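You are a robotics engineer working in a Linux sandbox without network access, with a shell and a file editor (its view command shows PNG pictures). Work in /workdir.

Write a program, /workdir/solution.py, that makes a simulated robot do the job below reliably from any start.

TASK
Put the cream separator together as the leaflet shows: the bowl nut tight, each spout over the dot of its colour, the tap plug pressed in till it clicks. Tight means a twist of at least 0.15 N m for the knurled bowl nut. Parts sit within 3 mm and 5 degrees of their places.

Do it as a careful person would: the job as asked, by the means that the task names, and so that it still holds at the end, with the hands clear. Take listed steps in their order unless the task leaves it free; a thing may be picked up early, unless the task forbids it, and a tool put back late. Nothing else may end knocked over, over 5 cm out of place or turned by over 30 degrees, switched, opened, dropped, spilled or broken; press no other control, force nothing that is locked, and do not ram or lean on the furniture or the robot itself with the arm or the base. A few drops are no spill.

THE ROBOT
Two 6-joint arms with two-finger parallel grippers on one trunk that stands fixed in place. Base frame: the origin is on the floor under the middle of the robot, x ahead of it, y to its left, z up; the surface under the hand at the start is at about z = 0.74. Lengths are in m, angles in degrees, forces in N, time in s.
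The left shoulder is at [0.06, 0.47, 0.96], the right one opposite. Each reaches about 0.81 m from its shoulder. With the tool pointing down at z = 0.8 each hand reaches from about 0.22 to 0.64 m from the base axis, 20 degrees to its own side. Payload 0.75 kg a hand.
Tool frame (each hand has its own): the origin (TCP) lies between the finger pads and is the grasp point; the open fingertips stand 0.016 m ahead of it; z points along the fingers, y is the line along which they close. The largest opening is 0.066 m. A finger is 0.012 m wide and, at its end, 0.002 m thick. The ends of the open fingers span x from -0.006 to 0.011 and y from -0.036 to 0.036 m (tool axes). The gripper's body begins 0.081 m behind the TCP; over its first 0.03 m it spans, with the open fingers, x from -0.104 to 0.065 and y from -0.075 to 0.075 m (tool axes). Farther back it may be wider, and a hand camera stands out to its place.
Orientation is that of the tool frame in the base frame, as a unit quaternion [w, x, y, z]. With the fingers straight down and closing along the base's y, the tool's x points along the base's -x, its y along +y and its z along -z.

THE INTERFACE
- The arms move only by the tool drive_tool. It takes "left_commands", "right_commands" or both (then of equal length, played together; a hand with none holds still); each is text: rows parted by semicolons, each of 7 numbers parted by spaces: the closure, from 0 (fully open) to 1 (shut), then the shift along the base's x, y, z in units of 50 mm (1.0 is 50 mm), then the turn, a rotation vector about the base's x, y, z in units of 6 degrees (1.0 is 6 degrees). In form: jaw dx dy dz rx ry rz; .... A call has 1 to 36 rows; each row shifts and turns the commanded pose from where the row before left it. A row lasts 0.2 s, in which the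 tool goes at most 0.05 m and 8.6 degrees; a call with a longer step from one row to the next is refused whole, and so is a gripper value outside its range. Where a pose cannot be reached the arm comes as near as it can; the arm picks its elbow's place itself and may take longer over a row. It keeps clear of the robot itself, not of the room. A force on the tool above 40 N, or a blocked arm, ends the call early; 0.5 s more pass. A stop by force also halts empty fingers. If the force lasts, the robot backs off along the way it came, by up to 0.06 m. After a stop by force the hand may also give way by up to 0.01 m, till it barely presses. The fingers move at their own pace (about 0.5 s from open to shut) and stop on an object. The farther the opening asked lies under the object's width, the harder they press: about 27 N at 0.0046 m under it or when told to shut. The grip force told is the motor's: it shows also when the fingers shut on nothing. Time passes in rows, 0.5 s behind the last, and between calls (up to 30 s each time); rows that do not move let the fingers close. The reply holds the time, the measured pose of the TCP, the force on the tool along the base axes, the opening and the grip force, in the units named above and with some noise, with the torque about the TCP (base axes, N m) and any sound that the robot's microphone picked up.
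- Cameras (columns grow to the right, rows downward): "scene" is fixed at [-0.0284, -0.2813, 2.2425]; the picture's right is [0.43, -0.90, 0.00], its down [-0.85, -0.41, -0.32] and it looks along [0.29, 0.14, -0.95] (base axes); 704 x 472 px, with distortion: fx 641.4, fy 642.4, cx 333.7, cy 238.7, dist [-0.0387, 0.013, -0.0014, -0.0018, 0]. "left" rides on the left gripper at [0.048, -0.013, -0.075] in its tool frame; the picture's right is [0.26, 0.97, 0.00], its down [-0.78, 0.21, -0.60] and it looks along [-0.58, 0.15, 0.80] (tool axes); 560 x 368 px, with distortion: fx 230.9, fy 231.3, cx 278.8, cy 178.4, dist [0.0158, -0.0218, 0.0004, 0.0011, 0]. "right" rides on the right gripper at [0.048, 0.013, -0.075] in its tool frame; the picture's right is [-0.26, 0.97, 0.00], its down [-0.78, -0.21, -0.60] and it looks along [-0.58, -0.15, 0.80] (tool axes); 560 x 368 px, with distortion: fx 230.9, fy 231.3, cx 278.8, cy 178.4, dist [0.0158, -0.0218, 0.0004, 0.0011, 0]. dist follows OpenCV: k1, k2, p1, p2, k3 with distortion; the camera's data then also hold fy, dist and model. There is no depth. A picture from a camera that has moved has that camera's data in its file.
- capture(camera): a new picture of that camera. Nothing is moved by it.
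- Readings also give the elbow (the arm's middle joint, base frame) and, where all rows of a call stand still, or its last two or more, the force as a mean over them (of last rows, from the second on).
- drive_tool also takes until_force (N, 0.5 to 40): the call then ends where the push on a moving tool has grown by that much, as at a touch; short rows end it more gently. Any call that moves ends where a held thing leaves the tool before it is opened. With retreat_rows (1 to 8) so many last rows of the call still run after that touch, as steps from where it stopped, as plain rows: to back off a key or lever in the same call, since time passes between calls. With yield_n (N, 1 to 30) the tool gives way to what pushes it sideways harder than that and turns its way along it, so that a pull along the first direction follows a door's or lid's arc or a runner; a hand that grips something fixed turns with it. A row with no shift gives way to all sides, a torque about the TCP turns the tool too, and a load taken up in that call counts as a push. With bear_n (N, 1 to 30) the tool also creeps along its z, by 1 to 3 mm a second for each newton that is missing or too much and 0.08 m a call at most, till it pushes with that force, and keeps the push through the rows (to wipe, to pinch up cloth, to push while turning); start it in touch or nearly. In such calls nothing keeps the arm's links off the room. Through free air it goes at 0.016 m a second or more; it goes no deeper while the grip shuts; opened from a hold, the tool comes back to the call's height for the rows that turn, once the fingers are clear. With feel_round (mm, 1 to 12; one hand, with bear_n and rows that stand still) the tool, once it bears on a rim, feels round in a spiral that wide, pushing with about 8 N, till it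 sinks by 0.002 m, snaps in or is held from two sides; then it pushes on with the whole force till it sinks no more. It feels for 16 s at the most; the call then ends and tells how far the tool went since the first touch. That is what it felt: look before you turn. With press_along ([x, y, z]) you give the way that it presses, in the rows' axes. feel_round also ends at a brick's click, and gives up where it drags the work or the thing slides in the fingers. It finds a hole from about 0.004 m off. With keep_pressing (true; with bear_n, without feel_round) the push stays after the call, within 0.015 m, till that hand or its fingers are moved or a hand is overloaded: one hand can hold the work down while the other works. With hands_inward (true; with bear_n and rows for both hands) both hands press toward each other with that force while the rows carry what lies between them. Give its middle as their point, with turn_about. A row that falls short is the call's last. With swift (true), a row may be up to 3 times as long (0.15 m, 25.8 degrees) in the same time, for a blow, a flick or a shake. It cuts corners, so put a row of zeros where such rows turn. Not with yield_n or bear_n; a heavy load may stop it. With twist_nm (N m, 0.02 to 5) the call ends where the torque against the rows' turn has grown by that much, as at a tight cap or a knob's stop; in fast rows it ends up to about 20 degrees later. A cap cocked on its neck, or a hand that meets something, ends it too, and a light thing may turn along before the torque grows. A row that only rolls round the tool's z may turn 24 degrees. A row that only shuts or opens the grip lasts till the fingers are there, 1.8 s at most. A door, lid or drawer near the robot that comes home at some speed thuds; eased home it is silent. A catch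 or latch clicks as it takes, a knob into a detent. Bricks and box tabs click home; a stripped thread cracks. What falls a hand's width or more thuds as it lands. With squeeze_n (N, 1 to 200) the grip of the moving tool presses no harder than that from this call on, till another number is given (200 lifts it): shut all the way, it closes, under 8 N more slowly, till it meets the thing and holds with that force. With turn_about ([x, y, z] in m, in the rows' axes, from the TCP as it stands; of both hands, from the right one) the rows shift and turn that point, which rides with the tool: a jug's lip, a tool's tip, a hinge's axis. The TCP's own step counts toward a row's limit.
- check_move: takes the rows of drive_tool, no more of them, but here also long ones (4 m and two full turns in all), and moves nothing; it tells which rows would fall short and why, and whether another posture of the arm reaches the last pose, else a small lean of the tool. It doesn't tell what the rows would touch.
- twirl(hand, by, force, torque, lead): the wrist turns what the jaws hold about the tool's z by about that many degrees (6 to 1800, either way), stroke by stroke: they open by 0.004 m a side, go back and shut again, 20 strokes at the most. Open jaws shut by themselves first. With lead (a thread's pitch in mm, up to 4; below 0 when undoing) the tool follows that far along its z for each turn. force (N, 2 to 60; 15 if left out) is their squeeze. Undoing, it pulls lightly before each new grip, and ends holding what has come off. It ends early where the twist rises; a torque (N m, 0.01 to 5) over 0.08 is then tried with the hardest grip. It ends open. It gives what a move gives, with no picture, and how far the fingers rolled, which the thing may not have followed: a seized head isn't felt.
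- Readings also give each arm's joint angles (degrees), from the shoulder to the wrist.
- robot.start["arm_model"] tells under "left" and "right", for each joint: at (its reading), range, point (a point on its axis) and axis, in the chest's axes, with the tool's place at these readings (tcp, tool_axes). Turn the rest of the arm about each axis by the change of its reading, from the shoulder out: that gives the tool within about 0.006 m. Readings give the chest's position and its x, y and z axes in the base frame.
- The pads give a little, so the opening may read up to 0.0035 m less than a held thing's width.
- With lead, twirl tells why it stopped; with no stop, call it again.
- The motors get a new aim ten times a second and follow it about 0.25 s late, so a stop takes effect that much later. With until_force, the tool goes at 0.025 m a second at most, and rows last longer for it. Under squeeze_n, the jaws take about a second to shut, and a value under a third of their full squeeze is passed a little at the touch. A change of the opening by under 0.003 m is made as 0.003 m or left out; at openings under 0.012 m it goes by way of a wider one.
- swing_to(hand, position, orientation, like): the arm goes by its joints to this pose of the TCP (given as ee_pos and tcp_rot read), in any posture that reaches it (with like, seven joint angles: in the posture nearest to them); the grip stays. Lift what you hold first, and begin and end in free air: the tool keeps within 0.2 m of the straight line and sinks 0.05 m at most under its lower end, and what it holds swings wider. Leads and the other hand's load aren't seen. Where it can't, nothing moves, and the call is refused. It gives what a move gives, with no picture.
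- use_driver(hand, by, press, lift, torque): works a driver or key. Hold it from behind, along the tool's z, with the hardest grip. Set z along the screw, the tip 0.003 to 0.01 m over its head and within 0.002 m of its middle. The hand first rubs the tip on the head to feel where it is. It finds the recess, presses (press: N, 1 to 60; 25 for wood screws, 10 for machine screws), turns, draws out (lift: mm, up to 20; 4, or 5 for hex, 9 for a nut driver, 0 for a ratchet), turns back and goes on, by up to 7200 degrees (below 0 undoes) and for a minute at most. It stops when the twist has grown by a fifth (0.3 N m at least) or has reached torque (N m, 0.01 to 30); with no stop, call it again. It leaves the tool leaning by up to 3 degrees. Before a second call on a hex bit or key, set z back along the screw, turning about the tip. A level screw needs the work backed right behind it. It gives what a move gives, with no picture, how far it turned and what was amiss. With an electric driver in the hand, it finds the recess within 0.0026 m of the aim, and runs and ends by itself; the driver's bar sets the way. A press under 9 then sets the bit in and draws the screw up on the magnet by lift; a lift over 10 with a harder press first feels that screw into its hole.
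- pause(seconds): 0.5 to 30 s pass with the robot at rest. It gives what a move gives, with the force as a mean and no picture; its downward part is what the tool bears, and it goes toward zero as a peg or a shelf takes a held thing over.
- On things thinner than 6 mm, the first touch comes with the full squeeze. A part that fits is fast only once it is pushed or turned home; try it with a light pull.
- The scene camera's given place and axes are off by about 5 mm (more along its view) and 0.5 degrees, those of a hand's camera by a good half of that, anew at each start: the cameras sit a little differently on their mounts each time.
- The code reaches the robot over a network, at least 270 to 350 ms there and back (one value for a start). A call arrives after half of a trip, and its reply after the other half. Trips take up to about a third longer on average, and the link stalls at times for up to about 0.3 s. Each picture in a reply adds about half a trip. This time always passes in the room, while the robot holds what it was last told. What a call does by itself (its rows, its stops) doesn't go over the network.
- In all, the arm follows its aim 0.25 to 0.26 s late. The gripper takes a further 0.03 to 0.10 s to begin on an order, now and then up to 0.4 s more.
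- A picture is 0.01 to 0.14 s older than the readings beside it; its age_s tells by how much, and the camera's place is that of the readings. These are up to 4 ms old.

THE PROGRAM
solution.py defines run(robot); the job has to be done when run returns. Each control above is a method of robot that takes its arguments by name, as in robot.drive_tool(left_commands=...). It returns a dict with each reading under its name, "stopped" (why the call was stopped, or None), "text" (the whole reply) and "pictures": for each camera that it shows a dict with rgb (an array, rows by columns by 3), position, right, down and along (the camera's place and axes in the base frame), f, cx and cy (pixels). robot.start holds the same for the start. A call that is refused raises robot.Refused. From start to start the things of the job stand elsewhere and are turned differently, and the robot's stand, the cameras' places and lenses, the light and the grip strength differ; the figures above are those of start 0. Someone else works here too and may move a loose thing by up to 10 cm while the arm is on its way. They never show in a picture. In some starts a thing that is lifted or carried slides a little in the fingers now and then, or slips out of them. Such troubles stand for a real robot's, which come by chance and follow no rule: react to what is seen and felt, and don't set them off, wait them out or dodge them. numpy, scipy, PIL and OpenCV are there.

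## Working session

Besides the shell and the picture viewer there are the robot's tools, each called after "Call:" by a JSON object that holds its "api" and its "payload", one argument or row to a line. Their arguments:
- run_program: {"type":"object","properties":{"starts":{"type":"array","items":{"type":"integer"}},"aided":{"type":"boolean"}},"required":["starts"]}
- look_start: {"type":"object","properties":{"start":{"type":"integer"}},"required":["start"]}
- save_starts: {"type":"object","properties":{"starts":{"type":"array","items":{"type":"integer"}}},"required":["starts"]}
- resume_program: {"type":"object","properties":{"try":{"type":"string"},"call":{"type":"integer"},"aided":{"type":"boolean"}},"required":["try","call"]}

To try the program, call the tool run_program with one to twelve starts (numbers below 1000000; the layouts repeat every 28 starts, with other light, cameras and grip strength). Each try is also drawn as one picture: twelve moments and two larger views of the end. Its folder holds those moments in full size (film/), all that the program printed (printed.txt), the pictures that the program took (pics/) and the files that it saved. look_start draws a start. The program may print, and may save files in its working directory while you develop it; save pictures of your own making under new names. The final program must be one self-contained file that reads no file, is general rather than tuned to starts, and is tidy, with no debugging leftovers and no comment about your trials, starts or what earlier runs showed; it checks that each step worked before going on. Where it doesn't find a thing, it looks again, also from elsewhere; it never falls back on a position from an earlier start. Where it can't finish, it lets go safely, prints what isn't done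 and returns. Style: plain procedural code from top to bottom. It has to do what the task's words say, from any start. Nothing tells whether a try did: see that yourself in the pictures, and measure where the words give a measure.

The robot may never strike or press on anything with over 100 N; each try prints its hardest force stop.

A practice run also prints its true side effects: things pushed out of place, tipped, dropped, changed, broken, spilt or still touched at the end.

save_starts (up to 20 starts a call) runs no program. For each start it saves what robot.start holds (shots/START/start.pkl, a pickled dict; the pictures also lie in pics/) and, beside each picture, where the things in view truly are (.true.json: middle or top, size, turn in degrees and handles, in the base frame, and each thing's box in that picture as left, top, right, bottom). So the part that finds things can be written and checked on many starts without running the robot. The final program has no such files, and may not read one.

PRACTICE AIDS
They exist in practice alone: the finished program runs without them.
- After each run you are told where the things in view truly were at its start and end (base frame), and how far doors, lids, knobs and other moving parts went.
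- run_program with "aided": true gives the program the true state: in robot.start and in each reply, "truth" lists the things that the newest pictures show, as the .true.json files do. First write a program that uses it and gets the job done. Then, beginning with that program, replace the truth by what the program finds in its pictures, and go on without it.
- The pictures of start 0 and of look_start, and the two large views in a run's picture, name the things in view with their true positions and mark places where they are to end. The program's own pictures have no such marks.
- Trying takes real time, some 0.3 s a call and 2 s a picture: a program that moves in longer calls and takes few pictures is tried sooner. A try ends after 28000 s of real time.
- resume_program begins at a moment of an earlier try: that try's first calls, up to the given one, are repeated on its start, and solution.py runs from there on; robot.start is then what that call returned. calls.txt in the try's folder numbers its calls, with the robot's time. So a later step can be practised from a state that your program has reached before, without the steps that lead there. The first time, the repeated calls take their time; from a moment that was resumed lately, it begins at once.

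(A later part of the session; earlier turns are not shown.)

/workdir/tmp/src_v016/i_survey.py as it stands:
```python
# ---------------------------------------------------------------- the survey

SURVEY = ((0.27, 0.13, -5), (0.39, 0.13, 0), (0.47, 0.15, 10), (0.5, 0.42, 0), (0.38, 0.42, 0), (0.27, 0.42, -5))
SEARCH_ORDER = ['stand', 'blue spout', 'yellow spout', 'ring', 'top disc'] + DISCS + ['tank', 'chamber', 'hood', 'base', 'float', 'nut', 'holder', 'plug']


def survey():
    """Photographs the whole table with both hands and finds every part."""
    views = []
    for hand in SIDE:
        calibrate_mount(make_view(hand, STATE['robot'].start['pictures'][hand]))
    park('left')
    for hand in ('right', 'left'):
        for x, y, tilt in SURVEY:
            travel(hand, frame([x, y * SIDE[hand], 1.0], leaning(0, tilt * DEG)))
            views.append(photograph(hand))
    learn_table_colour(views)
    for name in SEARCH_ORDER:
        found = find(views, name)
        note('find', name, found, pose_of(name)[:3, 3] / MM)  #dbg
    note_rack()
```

```bash
cd /workdir; cat src/n_job.py src/z_run.py src/k_handle.py
```

```text
# ---------------------------------------------------------------- the job

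def find_missing():
    for name in missing():
        demand(search(name), 'the %s is nowhere to be seen' % name)


def carry_home(name):
    """Takes a part from where it is, puts it in its place and checks it."""
    plans = picking(name, homing(name), pose_of(name))
    demand(plans, 'no hand can bring it home')
    plan = plans[0]
    note('plan', name, plan['hand'], int(plan['tilt']), plan['cost'])  #dbg
    forget_load(name)
    take(name, plan)
    if name == 'plug':
        STATE['heard'] = ''
    put(name, plan)
    let_go(name, 'stand')
    demand(inspect(name, (other_hand(plan['hand']), plan['hand'])), 'it does not sit right')


def fit_part(name):
    """One try at bringing a part home, unless it is there already."""
    if (name not in THINGS or THINGS[name]['parent'] == 'stand') and inspect(name):
        return
    find_missing()
    if not mounted(name):
        bring_within_reach(name)
    carry_home(name)
    if name == 'hood':
        for inner in filter(mounted, DISCS + ['top disc', 'ring']):
            del THINGS[inner]


def forget_load(name):
    """The float rides in the chamber and the plug in the tank; they are looked for again when those are back."""
    load = {'chamber': 'float', 'tank': 'plug'}.get(name)
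    if load in THINGS and THINGS[load]['parent'] == 'stand':
        del THINGS[load]


def take_off(name):
    """Takes a cup off the machine and back to its place on the table."""
    forget_load(name)
    goal = THINGS[name]['origin']
    plans = placing(name, picking(name, all_holds(name), pose_of(name)), goal, 0.05)
    demand(plans, 'no hand can take off the ' + name)
    note('take off', name, plans[0]['hand'], plans[0]['cost'])  #dbg
    move_aside(name, dict(plans[0], goal=goal))


def mend_stack(fitted):
    """Where a cup has jumped out of its seat, takes off what lies on it and builds up again."""
    cups = [name for name in CUPS if name in fitted]
    on_machine = lambda name: THINGS[name]['parent'] == 'stand'
    if not cups or on_machine(cups[-1]) and inspect(cups[-1]):
        return
    first = next((name for name in cups if not (on_machine(name) and inspect(name))), cups[-1])
    note('MEND from', first)  #dbg
    upper = list(filter(on_machine, CUPS[CUPS.index(first) + 1:]))
    for name in upper:
        inspect(name)
    for name in filter(mounted, reversed(upper)):
        take_off(name)
    for name in fitted[fitted.index(first):]:
        fit_part(name)


def lay_out_plug():
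    """The cups will be in the way later, so a plug that lies badly is moved before they go on."""
    find_missing()
    bring_within_reach('plug')


def draw_back(hand):
    """Opens an empty hand a little and takes it out of any tight place, as far as the way is free."""
    if arm_room(hand, [ARMS[hand]['q']])[0] < 15 * MM or ARMS[hand]['jaw'] == 1:
        set_jaw(hand, max(ARMS[hand]['width'] + 0.012, 0.02))
        T, least, ways = tool_pose(hand), min(arm_room(hand, [ARMS[hand]['q']])[0], 6 * MM) - 3 * MM, []
        for way in filter(None, (line(hand, goal, 0.008) for goal in (backed(T, 0.06), shifted(T, 0.06 * UP)))):
            rooms = arm_room(hand, way)
            free = np.cumprod(rooms > least).sum()
            ways.append((np.minimum(rooms[:free] - least, 15 * MM).sum(), way[:free]))
        way = max(ways, key=lambda choice: choice[0], default=(0, None))[1]
        if way:
            move(hand, way)


def give_back(name):
    """A part that has hardly been lifted may be caught under something, so it is left right where it is."""
    thing = THINGS[name]
    drop = min(carry(thing['origin'] - pose_of(name), thing['grip'].height * MM * UP)[2], 0) * UP
    if drop[2] < -0.035:
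        return put_back(name)
    lay_down(name, shifted(pose_of(name), drop), shifted(tool_pose(thing['parent']), drop))


def free_hands():
    """Empties the hands after a try that went wrong."""
    for hand in SIDE:
        relax(hand)
    for hand in sorted(SIDE, key=lambda hand: -tool_pose(hand)[2, 3]):
        name = held_by(hand)
        if name and is_holding(hand, THINGS[name]['grip']):
            give_back(name)
            continue
        if name:
            over_machine = np.linalg.norm((pose_of(name) - pose_of('stand'))[:2, 3]) < 0.04
            adopt(name, 'stand' if over_machine else None)
            THINGS[name]['lost'] = True
        draw_back(hand)


def persist(aim, step, names, fitted):
    """Does a step; where that goes wrong, it frees the hands, sees to the parts fitted so far and tries again."""
    for attempt in range(8):
        try:
            if attempt:
                free_hands()
                mend_stack(fitted)
            return step(*names)
        except Exception as error:
            trouble = error
            print('Trouble in trying to %s: %s.' % (aim, trouble))
            import traceback; note('TROUBLE', step.__name__, names, str(error), '' if isinstance(error, RuntimeError) else traceback.format_exc())  #dbg
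            photograph('left'); photograph('right')  #dbg
    raise trouble


def job_steps():
    """The job in the leaflet's order: what each step is to achieve, the step and its part."""
    for name in SEATS:
        if name == 'blue spout':
            yield 'bring the plug within reach', lay_out_plug, ()
        yield 'fit the ' + name, fit_part, (name,)
        if name == 'nut':
            yield 'tighten the nut', tighten, ()
        if name == 'plug':
            yield 'press in the plug', press_plug, ()
        if name in DOTS:
            yield 'set the spouts over their dots', set_spouts, ()
    yield 'centre the cups and check the spouts', true_up, ()


def run(robot):
    start_up(robot)
    to_do, fitted = [('find the parts', survey, ())] + list(job_steps()), []
    try:
        while to_do:
            aim, step, names = to_do[0]
            persist(aim, step, names, fitted)
            fitted += names
            to_do.pop(0)
    except Exception as trouble:
        print('Stopped: %s. Not done: %s.' % (trouble, ', '.join(dict.fromkeys(aim for aim, _, _ in to_do))))
    for clear_away, arguments in (free_hands, ()), (park, ('right',)), (park, ('left',)):
        try:
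            clear_away(*arguments)
        except Exception as trouble:
            print('The hands may not be clear: %s.' % trouble)
# ---------------------------------------------------------------- taking and setting down


def adopt(name, parent):
    believe(name, invert(pose_of(parent)) @ pose_of(name), np.zeros(6), parent)


def is_holding(hand, grip):
    return 0.3 * grip.width < ARMS[hand]['width'] / MM < grip.width + 3


def sight(hand, name):
    """Measures how the part lies in the hand, and what shows of the machine behind it."""
    thing, view = THINGS[name], photograph(hand)
    pad = pad_point(thing['grip'])
    before = thing['T']  #dbg
    demand(is_holding(hand, thing['grip']), 'it has slipped out')
    loosen(name, np.r_[np.full(3, 0.7 * MM), np.full(3, 1 * DEG)], pad)
    fit = fit_pose(view, name)
    if fit is not None and fit['quality'] > 0.9 * thing['clarity'] and fit['surprise'] < 20:
        fit = accept(view, name, fit, 0.45)
    else:
        fit = hunt(view, name, pad, 0.45, 3, 8 if name == 'plug' else 4)
    demand(fit, 'it does not show in the hand')
    thing['clarity'] = fit['quality']
    fits = []  #dbg
    for other in tower():
        track(view, other)
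        fits.append(last_quality())  #dbg
    note('sight', name, fit['quality'], 'moved', difference(thing['T'], before) / np.repeat([MM, DEG], 3), fits, 'w', ARMS[hand]['width'] / MM)  #dbg


def missing():
    return [name for name in SEATS if name in THINGS and THINGS[name]['lost']]


def contrast_of_ends(view, seen):
    """How much paler the plug's tip shows than its head, from -2 to 2."""
    tone = tint_map(view, 'pale') - tint_map(view, 'black')
    tones = pixel_values(tone, project(view, carry(seen, np.outer(np.arange(80), UP) * MM)))
    return tones[2:16].mean() - tones[66:].mean()


def track_lying_plug(view):
    """Measures the plug as it rests on the table or the plate; it may have rolled or lie the other way round."""
    head, axis, trials = carry(pose_of('plug'), 60 * MM * UP), pose_of('plug')[:3, 2], []
    centres = [(head - 19 * MM * about_z(swing) @ axis, swing) for swing in np.arange(-24, 25, 6) * DEG]
    for centre, swing in centres + [(footprint('plug')[0], np.pi)]:
        T = lying_plug(centre, np.arctan2(axis[1], axis[0]) + swing)
        for _ in range(2):
            believe('plug', T, loose_spread('plug', 4))
            fit = fit_pose(view, 'plug')
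            if fit:
                step = STATE['P'] @ predict(view, 'plug')[1].T @ fit['pull']
                T = nudged(T, step[THINGS['plug']['slot']])
                T = lying_plug(carry(T, 41 * MM * UP), np.arctan2(T[1, 2], T[0, 2]))
        trials.append((fit['quality'] + 0.12 * contrast_of_ends(view, fit['T']) - 0.02 * abs(swing) if fit else 0, T))
    note('plug ways', [round(float(t[0]), 2) for t in trials])  #dbg
    believe('plug', max(trials, key=lambda trial: trial[0])[1], loose_spread('plug', 3))
    return track(view, 'plug', 0.36)


def look_at(hand, name):
    """Measures a part that is about to be gripped, or finds it gone."""
    view = photograph(hand)
    track_neighbours(view, name)
    loosen(name, loose_spread(THINGS[name]['kind'], 2))
    before = pose_of(name)
    fit = track_lying_plug(view) if name == 'plug' and not mounted(name) else track(view, name)
    note('take look', name, fit and fit['quality'], difference(pose_of(name), before) / np.repeat([MM, DEG], 3))  #dbg
    THINGS[name]['lost'] = not fit
    demand(not missing(), 'a part is no longer where it was')
    demand(pose_of(name)[:3, 2] @ before[:3, 2] > 0.8, 'it lies another way')


def best_slide(hand, level, rise):
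    """How far to lift the hand above a level and to slide it from there, so that it has the freest way up."""
    balls, parts, best = moving_balls(hand), np.linspace(0, 1, 6)[:, None], (-np.inf, None, None)
    slides = [np.zeros(3)] + [size * way[:3, 0] for size in (0.02, 0.04, 0.06) for way in TURNS[::2]]
    for lift, slide in itertools.product((14 * MM, 7 * MM), slides):
        T = shifted(tool_pose(hand), (level + lift - tool_pose(hand)[2, 3]) * UP)
        poses = [shifted(T, shift) for shift in np.r_[parts * slide, slide + parts[1:] * (rise - lift) * UP]]
        if all(within_limits(readings_for(hand, pose)) for pose in poses):
            merit = np.minimum(gaps(poses, balls), np.repeat([4 * MM, 7 * MM], [6, 5])).sum() - 0.15 * np.linalg.norm(slide)
            best = max(best, (merit, slide, T), key=lambda choice: choice[0])
    return best[1:]


def draw_out(hand, rise):
    """Lifts the plug a little and moves it sideways, till nothing overhangs it or the hand."""
    level = tool_pose(hand)[2, 3]
    for _ in range(3):
        slide, T = best_slide(hand, level, rise)
        if not np.any(slide):
            break
        note('draw out', slide / MM, (T[2, 3] - level) / MM)  #dbg
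        glide(hand, T, 0.006)
        settle(hand, T, FINGERTIP, 4 * MM, 2 * MM)
        glide(hand, shifted(T, slide), 0.006)
        settle(hand, shifted(T, slide), FINGERTIP, 3 * MM, 3 * MM)
        THINGS['plug']['origin'] = lying_plug(footprint('plug')[0], np.arctan2(*pose_of('plug')[1::-1, 2]))


def take(name, plan):
    """Looks at a part from near by, grips it and lifts it."""
    hand, grip, thing = plan['hand'], plan['grip'], THINGS[name]
    pad, T = pad_point(grip), pose_of(name) @ plan['pick']
    loose = not mounted(name)
    rise = 0.05 if loose else (SEATS[name].clear - SEATS[name].home) * MM
    ARMS[hand]['jaw'] = 1 - grip.opening * MM / OPENING
    make_way(hand, [backed(T, 0.055), T, shifted(T, rise * UP)])
    travel(hand, backed(T, 0.055))
    look_at(hand, name)
    glide(hand, backed(pose_of(name) @ plan['pick'], 0.025))
    look_at(hand, name)
    T = pose_of(name) @ plan['pick']
    demand(gaps([T], hand_balls(grip.opening * MM), [name])[0] > -3.5 * MM, 'there is no room for the fingers')
    STATE['missed'].append(T)
    settle(hand, backed(T, 0.025), pad, 2.5 * MM, 4 * MM)
    glide(hand, T, 0.008)
    settle(hand, T, pad, 1.3 * MM, 1.3 * MM)
    amiss = carry(T, pad) - carry(tool_pose(hand), pad)  #dbg
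    if name == 'plug':
        set_jaw(hand, 0, 6)
        note('soft close', ARMS[hand]['width'] / MM, ARMS[hand]['squeeze'])  #dbg
        demand(ARMS[hand]['width'] < (grip.width + 9) * MM, 'the fingers are held up')
    set_jaw(hand, 0)
    note('closed', amiss / MM, 'after', (carry(T, pad) - carry(tool_pose(hand), pad)) / MM, 'width', ARMS[hand]['width'] / MM, ARMS[hand]['squeeze'])  #dbg
    thing.update(grip=grip, clarity=np.inf, origin=pose_of(name) if loose else thing['origin'])
    adopt(name, hand)
    demand(is_holding(hand, grip), 'the grip missed it')
    STATE['missed'].pop()
    gripped = carry(plan['pick'], pad)
    place = carry(thing['T'], gripped) * [1, 0, 1]
    if name == 'plug' and ARMS[hand]['width'] < (grip.width + 0.5) * MM:
        axis = thing['T'][:3, 2]
        square = axis * ([0, 1, 0] if grip.endwise else [1, 0, 1])
        swing = np.cross(axis, square / np.linalg.norm(square))
        thing['T'][:3, :3] = turn(swing / np.sinc(np.arcsin(np.linalg.norm(swing)) / np.pi)) @ thing['T'][:3, :3]
    thing['T'][:3, 3] = place - thing['T'][:3, :3] @ gripped
    if name in DOTS:
        loosen_turn(name, 4 * DEG, pad)
        loosen_turn(name, 3 * DEG, thing['T'][:3, 3])
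    if name == 'plug' and loose:
        draw_out(hand, rise)
    glide(hand, shifted(tool_pose(hand), rise * UP), 0.01)


def tool_for(name, goal, place):
    """The tool's pose that brings the held part to a goal, about as planned."""
    in_hand = THINGS[name]['T']
    M = place[:3, :3] @ in_hand[:3, :3]
    yaw = 0 if name in DOTS else np.arctan2(M[1, 0] - M[0, 1], M[0, 0] + M[1, 1])
    return goal @ frame(R=about_z(yaw)) @ invert(in_hand)


def sink(hand, T):
    """Goes down slowly to a pose, making up for any sideways error first."""
    level = shifted(T, (tool_pose(hand)[2, 3] - T[2, 3]) * UP)
    move(hand, line(hand, level)[-1:] + line(hand, T, 0.004, level), free=False)


def way_off(name, T, parent):
    """Where the hand goes when it has let go at a pose: back along its fingers, or from a rim up till it is clear."""
    rise = max(45, (SEATS[name].clear - SEATS[name].release) * (parent == 'stand')) * MM
    return shifted(T, rise * UP) if THINGS[name]['grip'].radius else backed(T, 0.05)


def let_go(name, parent):
    hand = THINGS[name]['parent']
    adopt(name, parent)
    set_jaw(hand, THINGS[name]['grip'].release * MM)
    glide(hand, way_off(name, tool_pose(hand), parent), 0.01)


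def put(name, plan):
    """Brings the held part over the machine and lowers it.

    Where it meets an edge, it goes up, is aimed afresh and is pushed a little harder.
    """
    hand, grip, seat = plan['hand'], plan['grip'], SEATS[name]
    watcher = other_hand(hand)
    over = lambda height: tool_for(name, seat_of(name, height), plan['place'])
    sight(hand, name)
    demand(carry(invert(THINGS[name]['T']), pad_point(grip))[2] < (grip.height + 5.5) * MM, 'it has slid too far to be carried')
    make_way(hand, [over(seat.clear + 6)])
    travel(hand, over(seat.clear + 6))
    sight(hand, name)
    busy = [over(height) for height in np.linspace(seat.release, seat.clear, 5)] + [way_off(name, over(seat.release), 'stand')]
    face_seat(watcher, name, busy)
    watch(watcher, name)
    if seat.clear - seat.entry > 25:
        glide(hand, over(seat.clear))
    if name in DOTS:
        glide(hand, over(seat.entry + 12))
        seek_pipe([watcher], name)
        face_seat(watcher, name, busy)
    spare = 0
    for attempt in range(10):
        firmer = min(attempt, 4)
        first = max(seat.entry - 4 - firmer, seat.release)
        glide(hand, over(seat.entry + 4), 0.008)
        if name == 'plug' and not attempt:
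            set_jaw(hand, 0, 4)
            note('soft', ARMS[hand]['width'] / MM, ARMS[hand]['squeeze'])  #dbg
        if attempt % 3 == 0 or name == 'plug':
            sight(hand, name)
        watch(watcher, name)
        for height in np.linspace(first, seat.release, int(np.ceil((first - seat.release) / 12)) + 1):
            sink(hand, over(height + spare))
            note('down to', height - seat.home, difference(pose_of(name), seat_of(name))[:3] / MM, STATE['reply'][hand + '_contact_force'])  #dbg
            if misfit(name)[1] + seat.home > height + 2.5 + firmer / 2:
                break
        demand(is_holding(hand, grip), 'it has slipped out')
        if name == 'plug':
            sight(hand, name)
        loosen(name, np.r_[np.full(3, 0.4 * MM), np.full(3, 0.7 * DEG)], pad_point(grip))
        watch(watcher, name)
        off, above, tilt, turned = misfit(name)
        if name == 'ring' and above + seat.home < seat.release - 1.5:
            spare += 0.9  # The inner finger would open against the base.
        elif above + seat.home < seat.release + 2.5 and off < seat.slack and tilt < 3 and abs(turned) < 2 + attempt:
            return
    raise RuntimeError('it does not go in')


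def lay_down(name, goal, T):
    """Lowers the hand to a pose and leaves its part there, at a goal on the table."""
    hand = THINGS[name]['parent']
    sink(hand, T)
    relax(hand)
    let_go(name, None)
    believe(name, goal, loose_spread(THINGS[name]['kind'], 3))


def set_down(name, goal, place):
    """Carries the held part to a goal on the table."""
    hand = THINGS[name]['parent']
    over = lambda height: tool_for(name, shifted(goal, height * UP), place)
    make_way(hand, [over(0.05), over(0)])
    travel(hand, over(0.05))
    track_neighbours(photograph(hand))
    glide(hand, over(8 * MM))
    lay_down(name, goal, over(0))


def put_back(name):
    """Takes the held part up and to its place on the table or, if there is no room or no way there, to the next empty one."""
    thing = THINGS[name]
    hand, off = thing['parent'], pose_of(name)[:3, 3] - seat_of(name, SEATS[name].clear + 6)[:3, 3]
    if np.hypot(*off[:2]) < 0.03 and off[2] < 0:
        glide(hand, shifted(tool_pose(hand), -off[2] * UP), 0.008)
    places = [way @ invert(thing['T']) for way in (TURNS[:1] if name in DOTS else TURNS)]
    goals = sorted(resting_places(name), key=lambda goal: np.linalg.norm((goal - thing['origin']) * [1, 1, 1, 30]))
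    goals = [thing['origin']] + goals + [thing['origin']]
    for number, goal in enumerate(goals, 1):
        costs = visit_costs(hand, [name], [goal @ place for place in places], 0.05, thing['grip'].release * MM)
        over = shifted(goal @ places[costs.argmin()], 0.05 * UP)
        if (costs.min() < np.inf or number == len(goals)) and readings_for(hand, over) is not None:
            make_way(hand, [over])
            if arch(hand, readings_for(hand, over), 300)[1] < 20 * MM:
                note('put back', name, number, costs.min())  #dbg
                return set_down(name, goal, places[costs.argmin()])
    raise RuntimeError('there is no place to set down the ' + name)


def foreseen(name, plan, *arguments):
    """Makes a plan for a part as things will stand when all that goes before it is home."""
    earlier = list(SEATS)[:list(SEATS).index(name)]
    waiting = {other: THINGS[other]['T'] for other in earlier if known(other) and not mounted(other)}
    for other in waiting:
        THINGS[other]['T'] = seat_of(other)
    holds = plan(name, *arguments)
    for other, T in waiting.items():
        THINGS[other]['T'] = T
    return holds


def homing(name):
    """The holds that can bring a part home. The plug takes no makeshift there."""
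    seat, kind = SEATS[name], THINGS[name]['kind']
    able = [hold for hold in all_holds(kind) if kind != 'plug' or hold['grip'] is GRIPS[kind][0]]
    return placing(name, able, seat_of(name, seat.release), (seat.clear - seat.release) * MM)


def free_spots(name):
    """Empty places on the table, first those that both hands reach best."""
    spots = table_grid(0.02).reshape(-1, 3)
    spots = spots[(spots[:, 0] > 0.245) & (np.abs(spots - pose_of('stand')[:3, 3]) < [0.22, 0.4, 1]).all(1)]
    radius = 0.055 if name == 'plug' else 0.125 if name in DOTS else footprint(name)[1] + 0.015
    angles = np.arange(16) * np.pi / 8
    probes = np.concatenate([np.c_[r * np.cos(angles), r * np.sin(angles), np.full(16, z), np.zeros(16)]
                             for r in (0.1 * radius, 0.55 * radius, radius) for z in (0.006, 0.03, 0.06)])
    spots = spots[gaps([frame(spot) for spot in spots], probes, [name]) > 5.5 * MM]
    chosen = []
    for spot in sorted(spots, key=lambda spot: max(np.linalg.norm(spot - shoulder(hand)) for hand in SIDE)):
        if all(np.linalg.norm(spot - other) > 0.055 for other in chosen):
            chosen.append(spot)
    return chosen


def resting_places(name):
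    """Poses in which a part could be left on the table, or on the rack where it came from."""
    goals = [THINGS[name]['origin']] if THINGS[name]['kind'] in RACK_LEVEL and 'origin' in THINGS[name] else []
    for spot, yaw in itertools.product(free_spots(name), np.arange(6) * np.pi / 3 if name == 'plug' or name in DOTS else [0]):
        goals.append(lying_plug(spot, yaw) if name == 'plug' else frame(spot, about_z(yaw)))
    return goals


def plan_relay(name, homeward, limit):
    """A move to a place on the table from which a part goes home more easily, if there is one."""
    picks, best = picking(name, all_holds(THINGS[name]['kind']), pose_of(name)), None
    for goal in resting_places(name) if picks else ():
        onward = foreseen(name, picking, homeward, goal, limit - picks[0]['cost'] / 2 - 0.5)
        moves = onward and placing(name, picks, goal, 0.05, 2 * (limit - onward[0]['cost']))
        if moves:
            best, limit = dict(moves[0], goal=goal), onward[0]['cost'] + moves[0]['cost'] / 2
            best['onward'] = onward[0]['cost'], onward[0]['hand'][0], onward[0]['tilt']  #dbg
    return best


def move_aside(name, plan):
    take(name, plan)
    THINGS[name]['origin'] = plan['goal']
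    sight(plan['hand'], name)
    put_back(name)


def bring_within_reach(name):
    """Moves a part to another place on the table if it is hard to bring home from where it lies."""
    homeward = foreseen(name, homing)
    direct = min((hold['cost'] for hold in foreseen(name, picking, homeward, pose_of(name))), default=np.inf)
    if name == 'plug':
        way_up = [shifted(pose_of(name), height * UP) for height in (0.02, 0.035, 0.05)]
        direct += 3 * (gaps(way_up, thing_balls(name, frame()), [name]).min() < 5 * MM)
    plan = homeward and direct > homeward[0]['cost'] + 3 and plan_relay(name, homeward, direct - 1)
    if plan:
        note('relay', name, plan['hand'], plan['tilt'], GRIPS[THINGS[name]['kind']].index(plan['grip']), plan['cost'], plan['onward'], plan['goal'][:3, 3] / MM)  #dbg
        move_aside(name, plan)
```

```bash
cd /workdir; cat src/f_find.py src/i_survey.py
```

```text
# ---------------------------------------------------------------- finding things

RACK_LEVEL = {'ring': 18 * MM, 'disc': 19 * MM, 'top disc': 19 * MM}
TINT = {'stand': 'red', 'ring': 'red', 'blue spout': 'blue', 'yellow spout': 'yellow', 'top disc': 'yellow', 'nut': 'yellow',
        'disc': 'metal', 'base': 'metal', 'hood': 'metal', 'chamber': 'metal', 'tank': 'metal', 'float': 'white',
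        'plug': 'white', 'holder': 'wood'}
DISCS = ['disc %d' % number for number in range(1, 7)]


def table_grid(pitch, height=0.0):
    x, y = np.meshgrid(np.arange(0.17, 0.82, pitch), np.arange(-0.76, 0.76, pitch), indexing='ij')
    return np.stack([x, y, np.full_like(x, TABLE + height)], -1)


def to_pixels(view, points):
    return project(view, carry(invert(camera_pose(view)), points))


def hues(rgb):
    rgb = rgb.astype(np.float32) + 8
    return np.stack([np.log(rgb[..., 1] / rgb[..., 0]), np.log(rgb[..., 2] / rgb[..., 0]), np.log(rgb.max(-1))], -1)


def learn_table_colour(views):
    """Colours are judged against the table's, which undoes each camera's cast and the light's."""
    for hand, arm in ARMS.items():
        samples = []
        for view in views:
            if view['hand'] == hand:
                at = to_pixels(view, table_grid(0.01)[6:-14, 15:-15].reshape(-1, 3))
                samples.append(pixel_values(view['rgb'], at[pixel_values(view['clear'], at) > 0]))
        arm['table colour'] = np.median(hues(np.concatenate(samples)), 0)


def tint_map(view, tint):
    if tint not in view:
        colours = hues(cv2.GaussianBlur(view['rgb'], (0, 0), 0.7))
        green, blue, bright = np.moveaxis(colours - ARMS[view['hand']]['table colour'], -1, 0)
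        view[tint] = (view['clear'] * {
            'red': (green < -0.45) & (bright > -1.2),
            'blue': (green > 0.4) & (blue > 1.2),
            'yellow': (green > -0.3) & (blue < 2.3 * np.clip(green, 0, 0.3) - 0.25) & (bright > -0.5),
            'metal': (green > 0.05) & (blue > 0.2) & (blue < 1.0) & (bright > -0.9),
            'white': (green > 0.12) & (blue > 0.35) & (blue < 1.1) & (bright > -0.15),
            'wood': (np.abs(green) < 0.25) & (blue > -0.35) & (blue < 0.35),
            'pale': (green > 0.1) & (blue > 0.35) & (blue < 1.1) & (bright > -0.7),
            'black': (green > -0.25) * np.clip(-2 * bright - 0.8, 0, 1)}[tint]).astype(np.float32)
    return view[tint]


def tint_share(view, name, T):
    kind = THINGS[name]['kind']
    points = surface_points(kind, T)
    points = points[uncovered(view, name, points)]
    return pixel_values(tint_map(view, TINT[kind]), project(view, points)).mean() if len(points) else 0.0


def accept(view, name, fit, least):
    """Takes a fit into the filter if it is a good one."""
    good = fit is not None and (fit['shown'] > 0.25 or fit['count'] > 60) and fit['quality'] > least and fit['surprise'] < 30
    record('fit', name, fit and {k: v for k, v in fit.items()}, good)  #dbg
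    if good:
        absorb(view, name, fit)
    return fit if good else None


def track(view, name, least=0.45, limit=60):
    return accept(view, name, fit_pose(view, name, limit=limit), least)


def track_neighbours(view, skip=None):
    """Sharpens the arm's calibration on the things round about, and notes those that are plainly gone."""
    camera = camera_pose(view)[:3, 3]
    distances = {name: np.linalg.norm(pose_of(name, view)[:3, 3] - camera) for name, thing in THINGS.items()
                 if not thing['lost'] and thing['parent'] is None and name != skip}
    for name in sorted(distances, key=distances.get):
        fit = fit_pose(view, name) if distances[name] < 0.3 else None
        if fit and not accept(view, name, fit, 0.55) and name != 'stand':
            THINGS[name]['lost'] = fit['shown'] > 0.8 and fit['count'] > 40 and fit['quality'] < 0.26
            if THINGS[name]['lost']: note('gone', name, fit['quality'])  #dbg


def upright_candidates(view, kind, level):
    """Places on the table where a thing of this kind may stand, with their scores, best first."""
    room, tint = invert(camera_pose(view)), tint_map(view, TINT[kind])
    outline = SHAPES[kind][0]['outline']
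    middle = outline[:, 1].max() / 2
    tiles = table_grid(0.05, level).reshape(-1, 3)
    near = cv2.blur(tint, (41, 41))
    inside = carry(room, tiles + middle * UP)
    in_range = (np.linalg.norm(inside, axis=1) < 0.5) & (inside[:, 2] > 0.05)
    tiles = tiles[in_range & (pixel_values(near, project(view, inside)) > 0.01)]
    offsets = np.stack(np.meshgrid(*[np.arange(-25, 26, 1.0) * MM] * 2, [0]), -1).reshape(-1, 3)
    found = []
    for tile in tiles:
        T = room @ frame(tile)
        points, tangents = visible_edges(view, kind, T, max(3.0, outline[:, 0].max() / (7 * MM)), 1)
        at, normals = edge_pixels(view, T, points, tangents)
        skin = project(view, surface_points(kind, T))
        centres = project(view, carry(T, offsets + middle * UP))
        shifts = np.rint(centres - centres[len(centres) // 2]).astype(int)
        reach = min(np.abs(shifts).max(), 50)
        tinted = sum_over_shifts([tint] * len(skin), skin, reach) / len(skin)
        if tinted.max() > 0.25:
            scores = cv2.dilate(match_scores(view, at, normals, reach), np.ones((2, 2))) * np.minimum(tinted / 0.4, 1)
            scores = pixel_values(scores, shifts + reach)
            found.append((scores.max(), frame(tile + offsets[scores.argmax()])))
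    return sorted(found, key=lambda candidate: -candidate[0])


def ground(points):
    """The height of what a thing would lie on at these places: the table or the stand's plate."""
    x, y, _ = np.moveaxis(carry(invert(pose_of('stand')), points), -1, 0) / MM
    return TABLE + PLATE[2][1] * MM * ((x > PLATE[0][0]) & (x < PLATE[0][1]) & (np.abs(y) < PLATE[1][1]))


def lying_plug(centre, yaw):
    """The plug's pose as it rests there with its head toward the yaw: its weight as low as the ground lets it be."""
    along = np.array([0, 8, 16, 26, 36, 46, 56, 64, 70, 76, 81]) * MM
    radius = np.array([4.4, 4.4, 7.6, 5, 5, 5, 5, 11.7, 11.7, 11.7, 11.7]) * MM
    lowest = ground(centre + np.outer(along - 41 * MM, about_z(yaw)[:, 0])) + radius
    slopes = np.arange(-0.1, 0.3, 0.005)
    heights = (lowest - np.outer(slopes, along - 55 * MM)).max(1)
    slope = slopes[heights.argmin()]
    R = about_z(yaw) @ about_y(np.pi / 2 - slope)
    return frame(np.r_[centre[:2], heights.min() - 14 * MM * slope] - 41 * MM * R[:, 2], R)


def table_maps(views, grid, wanted):
    """The pictures merged on a grid over the table: how pale and how black each place is, and how well it shows."""
    sums = np.zeros((3,) + wanted.shape, np.float32)
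    for view in views:
        points = carry(invert(camera_pose(view)), grid)
        distances = np.linalg.norm(points, axis=-1)
        shown = wanted & (distances < 0.48)
        shown[shown] = uncovered(view, None, points[shown])
        at = project(view, points).astype(np.float32)
        tints = [cv2.remap(tint_map(view, tint), at[..., 0], at[..., 1], cv2.INTER_LINEAR) for tint in ('pale', 'black')]
        sums += np.array(tints + [np.ones(shown.shape)]) * shown * (0.25 / distances) ** 2
    return sums / (sums[2] + 0.1)


def stencil(reach, pitch, yaw):
    """Distances along and across a direction from the middle of a square of grid places, in mm."""
    x, y = np.mgrid[-reach:reach + 1, -reach:reach + 1] * pitch
    return x * np.cos(yaw) + y * np.sin(yaw), np.abs(y * np.cos(yaw) - x * np.sin(yaw))


def share(image, part):
    return cv2.filter2D(image, -1, part / part.sum())


def find_leaflet(views):
    """The leaflet is an obstacle. Its foot shows behind the stand as a pale strip with bare table before it and at both ends."""
    STATE['leaflet'], grid, best = [], table_grid(5 * MM), 0.25
    pale, _, seen = table_maps(views, grid, grid[..., 0] > pose_of('stand')[0, 3])
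    for yaw in np.arange(-20, 21, 2) * DEG:
        along, across = stencil(50, 5, yaw)
        strip, before = (along > 0) & (along < 25), (along > -25) & (along < 0) & (across < 210)
        scores = share(pale, strip & (across < 210)) * share(seen - pale, before)
        scores -= 0.2 * share(pale, strip & (np.abs(across - 228) < 12))
        scores *= grid[..., 0] > pose_of('stand')[0, 3] + PLATE[0][1] * MM
        if scores.max() > best:
            best, foot = scores.max(), frame(grid.reshape(-1, 3)[scores.argmax()], about_z(yaw) @ about_y(26 * DEG))
            STATE['leaflet'] = [box(foot, (0, 60), (-211, 211), (-20, 310))]
    note('leaflet', float(best), STATE['leaflet'] and (foot[:3, 3] - pose_of('stand')[:3, 3]) / MM)  #dbg


def find_plug(views, least):
    """Searches the table and the stand's plate for a pale stick with a black end."""
    grid, best = table_grid(2.5 * MM), least
    grid[..., 2] = cv2.blur(ground(grid), (17, 17)) + 9 * MM
    bare = (np.abs(grid - pose_of('stand')[:3, 3] - [0.1, 0, 0]) < [0.29, 0.55, 1]).all(-1)
    for back, half in STATE['rack']:
        bare &= (np.abs(carry(back, grid)) > half + 4 * MM)[..., :2].any(-1)
    for back, half in STATE['leaflet']:
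        behind, aside, _ = np.moveaxis(carry(back, grid) + half * [1, 0, 0], -1, 0)
        bare &= (behind < -18 * MM) | (np.abs(aside) > half[1] + np.maximum(behind, 0))
    pale, black, seen = table_maps(views, grid, bare)
    for yaw in np.arange(0, 360, 7.5) * DEG:
        along, across = stencil(22, 2.5, yaw)
        shaft, head = (along > -40) & (along < 21) & (across < 3.5), (np.abs(along - 32) < 8) & (across < 9)
        beside = (along > -52) & (along < 21) & (across < 14) & ((across > 9) | (along < -44))
        stick = np.maximum(share(pale, shaft) - 1.5 * share(pale, beside), 0) / (0.25 + 0.75 * share(seen, shaft))
        scores = np.sqrt(stick * np.maximum(share(black - pale, head) + 0.15, 0) / (0.4 + 0.75 * share(seen, head)))
        if scores.max() > best:
            best = scores.max()
            believe('plug', lying_plug(grid.reshape(-1, 3)[scores.argmax()], yaw), loose_spread('plug', 3))
    note('plug score', float(best), footprint('plug')[0] / MM, pose_of('plug')[:3, 2])  #dbg
    return known('plug')


def pipe_yaw(view, name, T, limit):
    """How far a spout's pipe has swung from the pose T, by where its colour shows round the cup, and how surely."""
    yaws, seen = np.arange(-limit, limit, 2) * DEG, invert(camera_pose(view)) @ T
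    axis = carry(SHAPES[name][1]['place'], np.outer(np.arange(62, 114, 4) * MM, UP))
    points = np.concatenate([axis @ about_z(yaw).T for yaw in yaws])
    free = uncovered(view, name, carry(seen, points)) & ~hidden(points, invert(seen)[:3, 3], SHAPES[name][0]['outline'] * 1.06)
    coloured = pixel_values(tint_map(view, TINT[name]), project(view, carry(seen, points))) * free
    shares = coloured.reshape(len(yaws), -1).sum(1) / (free.reshape(len(yaws), -1).sum(1) + 3)
    shares = np.convolve(shares, [0.1, 0.25, 0.3, 0.25, 0.1], 'same')
    return yaws[shares.argmax()], shares.max()


def footprint(name):
    """Where a thing's middle is, and how far round that nothing else can stand."""
    kind = THINGS[name]['kind']
    if kind == 'plug':
        return carry(pose_of(name), 41 * MM * UP), 8 * MM
    return pose_of(name)[:3, 3], SHAPES[kind][0]['outline'][:, 0].max()


def crowded(name):
    centre, radius = footprint(name)
    others = [footprint(other) for other in THINGS if other != name and known(other) and THINGS[other]['parent'] is None]
    return any(np.linalg.norm((centre - middle)[:2]) < 0.8 * (radius + size) for middle, size in others)


def loose_spread(kind, sideways, disturbed=False):
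    """How far a thing may be from where it is supposed to stand."""
    if kind == 'plug':
        return spread_of(sideways, 0.7, 1.2, 8)
    yaw = 3 if kind in DOTS else 0
    return spread_of(sideways, 4, 4, yaw) if disturbed else spread_of(sideways, 0.5 if kind in RACK_LEVEL else 0.2, 0.3, yaw)


def likeness(view, name, limit):
    """How well a picture shows a thing near where it is believed to be, as [(merit, view, fit)]; [] if it would not show."""
    let_wander(view['hand'], view['q'])
    fit = fit_pose(view, name, limit=limit)
    if fit is None or fit['shown'] < 0.27:
        return []
    colour = min(tint_share(view, name, fit['T']) / 0.35, 1)
    return [(fit['quality'] * min(fit['shown'] + 0.55, 1) * colour * (fit['surprise'] < 30), view, fit)]


def witnesses(views, name):
    """The pictures that were taken near a thing, the nearest first."""
    distances = [np.linalg.norm(camera_pose(view)[:3, 3] - pose_of(name)[:3, 3]) for view in views]
    return [views[index] for index in np.argsort(distances) if distances[index] < 0.48]


def try_candidate(views, name, T, view, disturbed):
    """How well the pictures agree that a thing stands at this pose, the pose made better, and the best view with its fit."""
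    kind = THINGS[name]['kind']
    believe(name, T, loose_spread(kind, 30, disturbed))
    if crowded(name):
        return None
    if name in DOTS:
        yaw, sureness = pipe_yaw(view, name, T, 184)
        believe(name, T @ frame(R=about_z(yaw)), loose_spread(kind, 30, disturbed))
        if sureness < 0.35:
            return None
    sightings = likeness(view, name, 5)
    if not sightings or sightings[0][0] < 0.4:
        return 0, T, None, None
    step = STATE['P'] @ predict(view, name)[1].T @ sightings[0][2]['pull']
    T = nudged(THINGS[name]['T'], step[THINGS[name]['slot']])
    believe(name, T, loose_spread(kind, 2, disturbed))
    for other in witnesses(views, name):
        if other is not view and len(sightings) < 4:
            sightings += likeness(other, name, 60)
    merits = sorted(merit for merit, _, _ in sightings)[-3:]
    _, view, fit = max(sightings, key=lambda sighting: sighting[0] + 0.2 * sighting[2]['shown'] + 0.05 * (sighting[1] is view))
    return (sum(merits) + 0.2) / (len(merits) + 0.5), T, view, fit


def find(views, name, least, disturbed=False):
    """Searches the pictures for a thing, or the newest of them for one that is not where it should be."""
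    thing, candidates = THINGS[name], []
    kind, last = thing['kind'], pose_of(name)
    levels = {RACK_LEVEL.get(kind, 0.0)} | ({0.0} if disturbed else set())
    for view, level in itertools.product(views[-1:] if disturbed else views, levels):
        candidates += [(score, T, view) for score, T in upright_candidates(view, kind, level) if score > 0.07]
    tried = []
    for _, T, view in sorted(candidates, key=lambda candidate: -candidate[0]):
        repeats = [merit for merit, other, _, _ in tried if np.linalg.norm(other[:3, 3] - T[:3, 3]) < 0.015]
        result = None if len(repeats) > 3 or any(repeats) else try_candidate(views, name, T, view, disturbed)
        if result:
            tried.append(result)
            if result[0] > 0.7 or len(tried) == 24:
                break
    merit, T, view, fit = max(tried, key=lambda trial: trial[0], default=(0, None, None, None))
    record('find', name, [(round(t[0], 2), t[1][:2, 3].round(3)) for t in tried])  #dbg
    believe(name, T if merit > least else last, loose_spread(kind, 30, disturbed))
    thing['lost'] = merit <= least
    if merit > least:
        let_wander(view['hand'], view['q'])
        absorb(view, name, fit)
        for other in witnesses(views, name):
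            if other is not view:
                let_wander(other['hand'], other['q'])
                track(other, name, 0.5)
    return merit > least


# ---------------------------------------------------------------- looking round

SURVEY = ((0.27, 0.13, -5), (0.39, 0.13, 0), (0.47, 0.15, 10), (0.5, 0.42, 0), (0.38, 0.42, 0), (0.27, 0.42, -5))
SEARCH_ORDER = ['stand', 'blue spout', 'yellow spout', 'ring', 'top disc', 'tank', 'chamber', *DISCS,
                'hood', 'base', 'float', 'nut', 'holder']


def jitter():
    return STATE['chance'].uniform([-20, -20, 0], [5, 20, 25]) * MM


def coverage(view, spots):
    """Which places of a grid over the table lie well within a view."""
    points = carry(invert(camera_pose(view)), spots.reshape(-1, 3))
    shown = np.linalg.norm(points, axis=1) < 0.42
    shown[shown] = uncovered(view, None, points[shown])
    return cv2.blur(shown.reshape(spots.shape[:2]).astype(np.float32), (3, 3)) ** 3


def search(name, views=()):
    """Looks for a thing from one place after another, each time where most shows of what is still unseen."""
    spots, views = table_grid(0.03, 0.01), list(views)
    chances = np.exp(-(np.linalg.norm(spots - pose_of(name)[:3, 3], axis=-1) / 0.13) ** 2) + 0.02
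    for view in views:
        chances *= 1 - 0.8 * coverage(view, spots)
    lookouts = []
    for hand, x, y, azimuth in itertools.product(SIDE, (0.27, 0.38, 0.49, 0.58), (-0.05, 0.1, 0.25, 0.42), (-70, -10, 50)):
        for z in (1.0, 1.12):
            T = frame([x, y * SIDE[hand], z] + jitter(), leaning(azimuth * SIDE[hand] * DEG, 5 * DEG))
            q = readings_for(hand, T)
            if posture_cost(q) < 5 and arm_room(hand, [q])[0] > 0.03:
                lookouts.append((hand, T, coverage(blank_view(hand, q), spots)))
                break
    for tried in range(10):
        hand, T, shown = lookouts.pop(int(np.argmax([(chances * lookout[2]).sum() for lookout in lookouts])))
        make_way(hand, [T])
        ARMS[hand]['jaw'] = 0.0
        travel(hand, T)
        views.append(photograph(hand))
        track_neighbours(views[-1])
        note('search', name, hand, T[:3, 3] / MM)  #dbg
        if find_plug(views, 0.72 - 0.03 * tried) if name == 'plug' else find(views, name, 0.52, True):
            note('found', name, pose_of(name)[:3, 3] / MM)  #dbg
            return True
        chances *= 1 - 0.8 * shown
    return False


def find_dots(views):
    """Turns the stand's frame to where its two coloured dots show."""
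    yaws, votes = np.arange(-180, 180, 0.25) * DEG, 0
    patch = np.array([[x, y, 0] for x in range(-9, 10, 2) for y in range(-9, 10, 2) if np.hypot(x, y) < 9.3]) * MM
    for view in witnesses(views, 'stand'):
        let_wander(view['hand'], view['q'])
        fit = fit_pose(view, 'stand')
        for name in DOTS if fit and fit['quality'] > 0.5 else ():
            points = np.concatenate([carry(fit['T'], (DOTS[name] + patch) @ about_z(yaw).T) for yaw in yaws])
            shares = pixel_values(tint_map(view, TINT[name]), project(view, points)).reshape(len(yaws), -1).mean(1)
            middles = carry(fit['T'], [about_z(yaw) @ DOTS[name] for yaw in yaws])
            votes += (shares * uncovered(view, 'stand', middles) * ~blocked('stand', fit['T'], middles)) ** 4
    demand(np.max(votes) > 0.3, 'the dots are nowhere to be seen')
    note('dots', float(yaws[np.argmax(votes)] / DEG), float(np.max(votes)))  #dbg
    THINGS['stand']['T'] = THINGS['stand']['T'] @ frame(R=about_z(yaws[np.argmax(votes)]))


def find_all(views):
    """Finds first what is plain to see and then, where that leaves room, the rest."""
    for name in SEARCH_ORDER + ['plug']:
        believe(name, frame([0.43, 0, TABLE]), np.zeros(6), kind='disc' if name in DISCS else name)
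        THINGS[name]['lost'] = True
    demand(find(views, 'stand', 0.45) or search('stand', views), 'the stand is nowhere to be seen')
    find_leaflet(views)
    for least, name in itertools.product((0.6, 0.5), SEARCH_ORDER):
        if not known(name):
            find(views, name, least)
            note('find', name, least, known(name), pose_of(name)[:3, 3] / MM)  #dbg


def survey():
    """Photographs the whole table with both hands and finds every part. A second time, it looks from other places."""
    views, aside = [], jitter() * bool(THINGS)
    for hand in ('right', 'left'):
        park(other_hand(hand))
        for x, y, tilt in SURVEY:
            travel(hand, frame([x, y * SIDE[hand], 1.0] + aside, leaning(0, tilt * DEG)))
            views.append(photograph(hand))
    forget_things()
    learn_table_colour(views)
    find_all(views)
    for name in SEARCH_ORDER:
        if not known(name) and name != 'holder':
            demand(search(name, views), 'the %s is nowhere to be seen' % name)
    find_dots(views)
    find_leaflet(views)
    note_rack()
    demand(find_plug(views, 0.7) or search('plug', views), 'the plug is nowhere to be seen')
```

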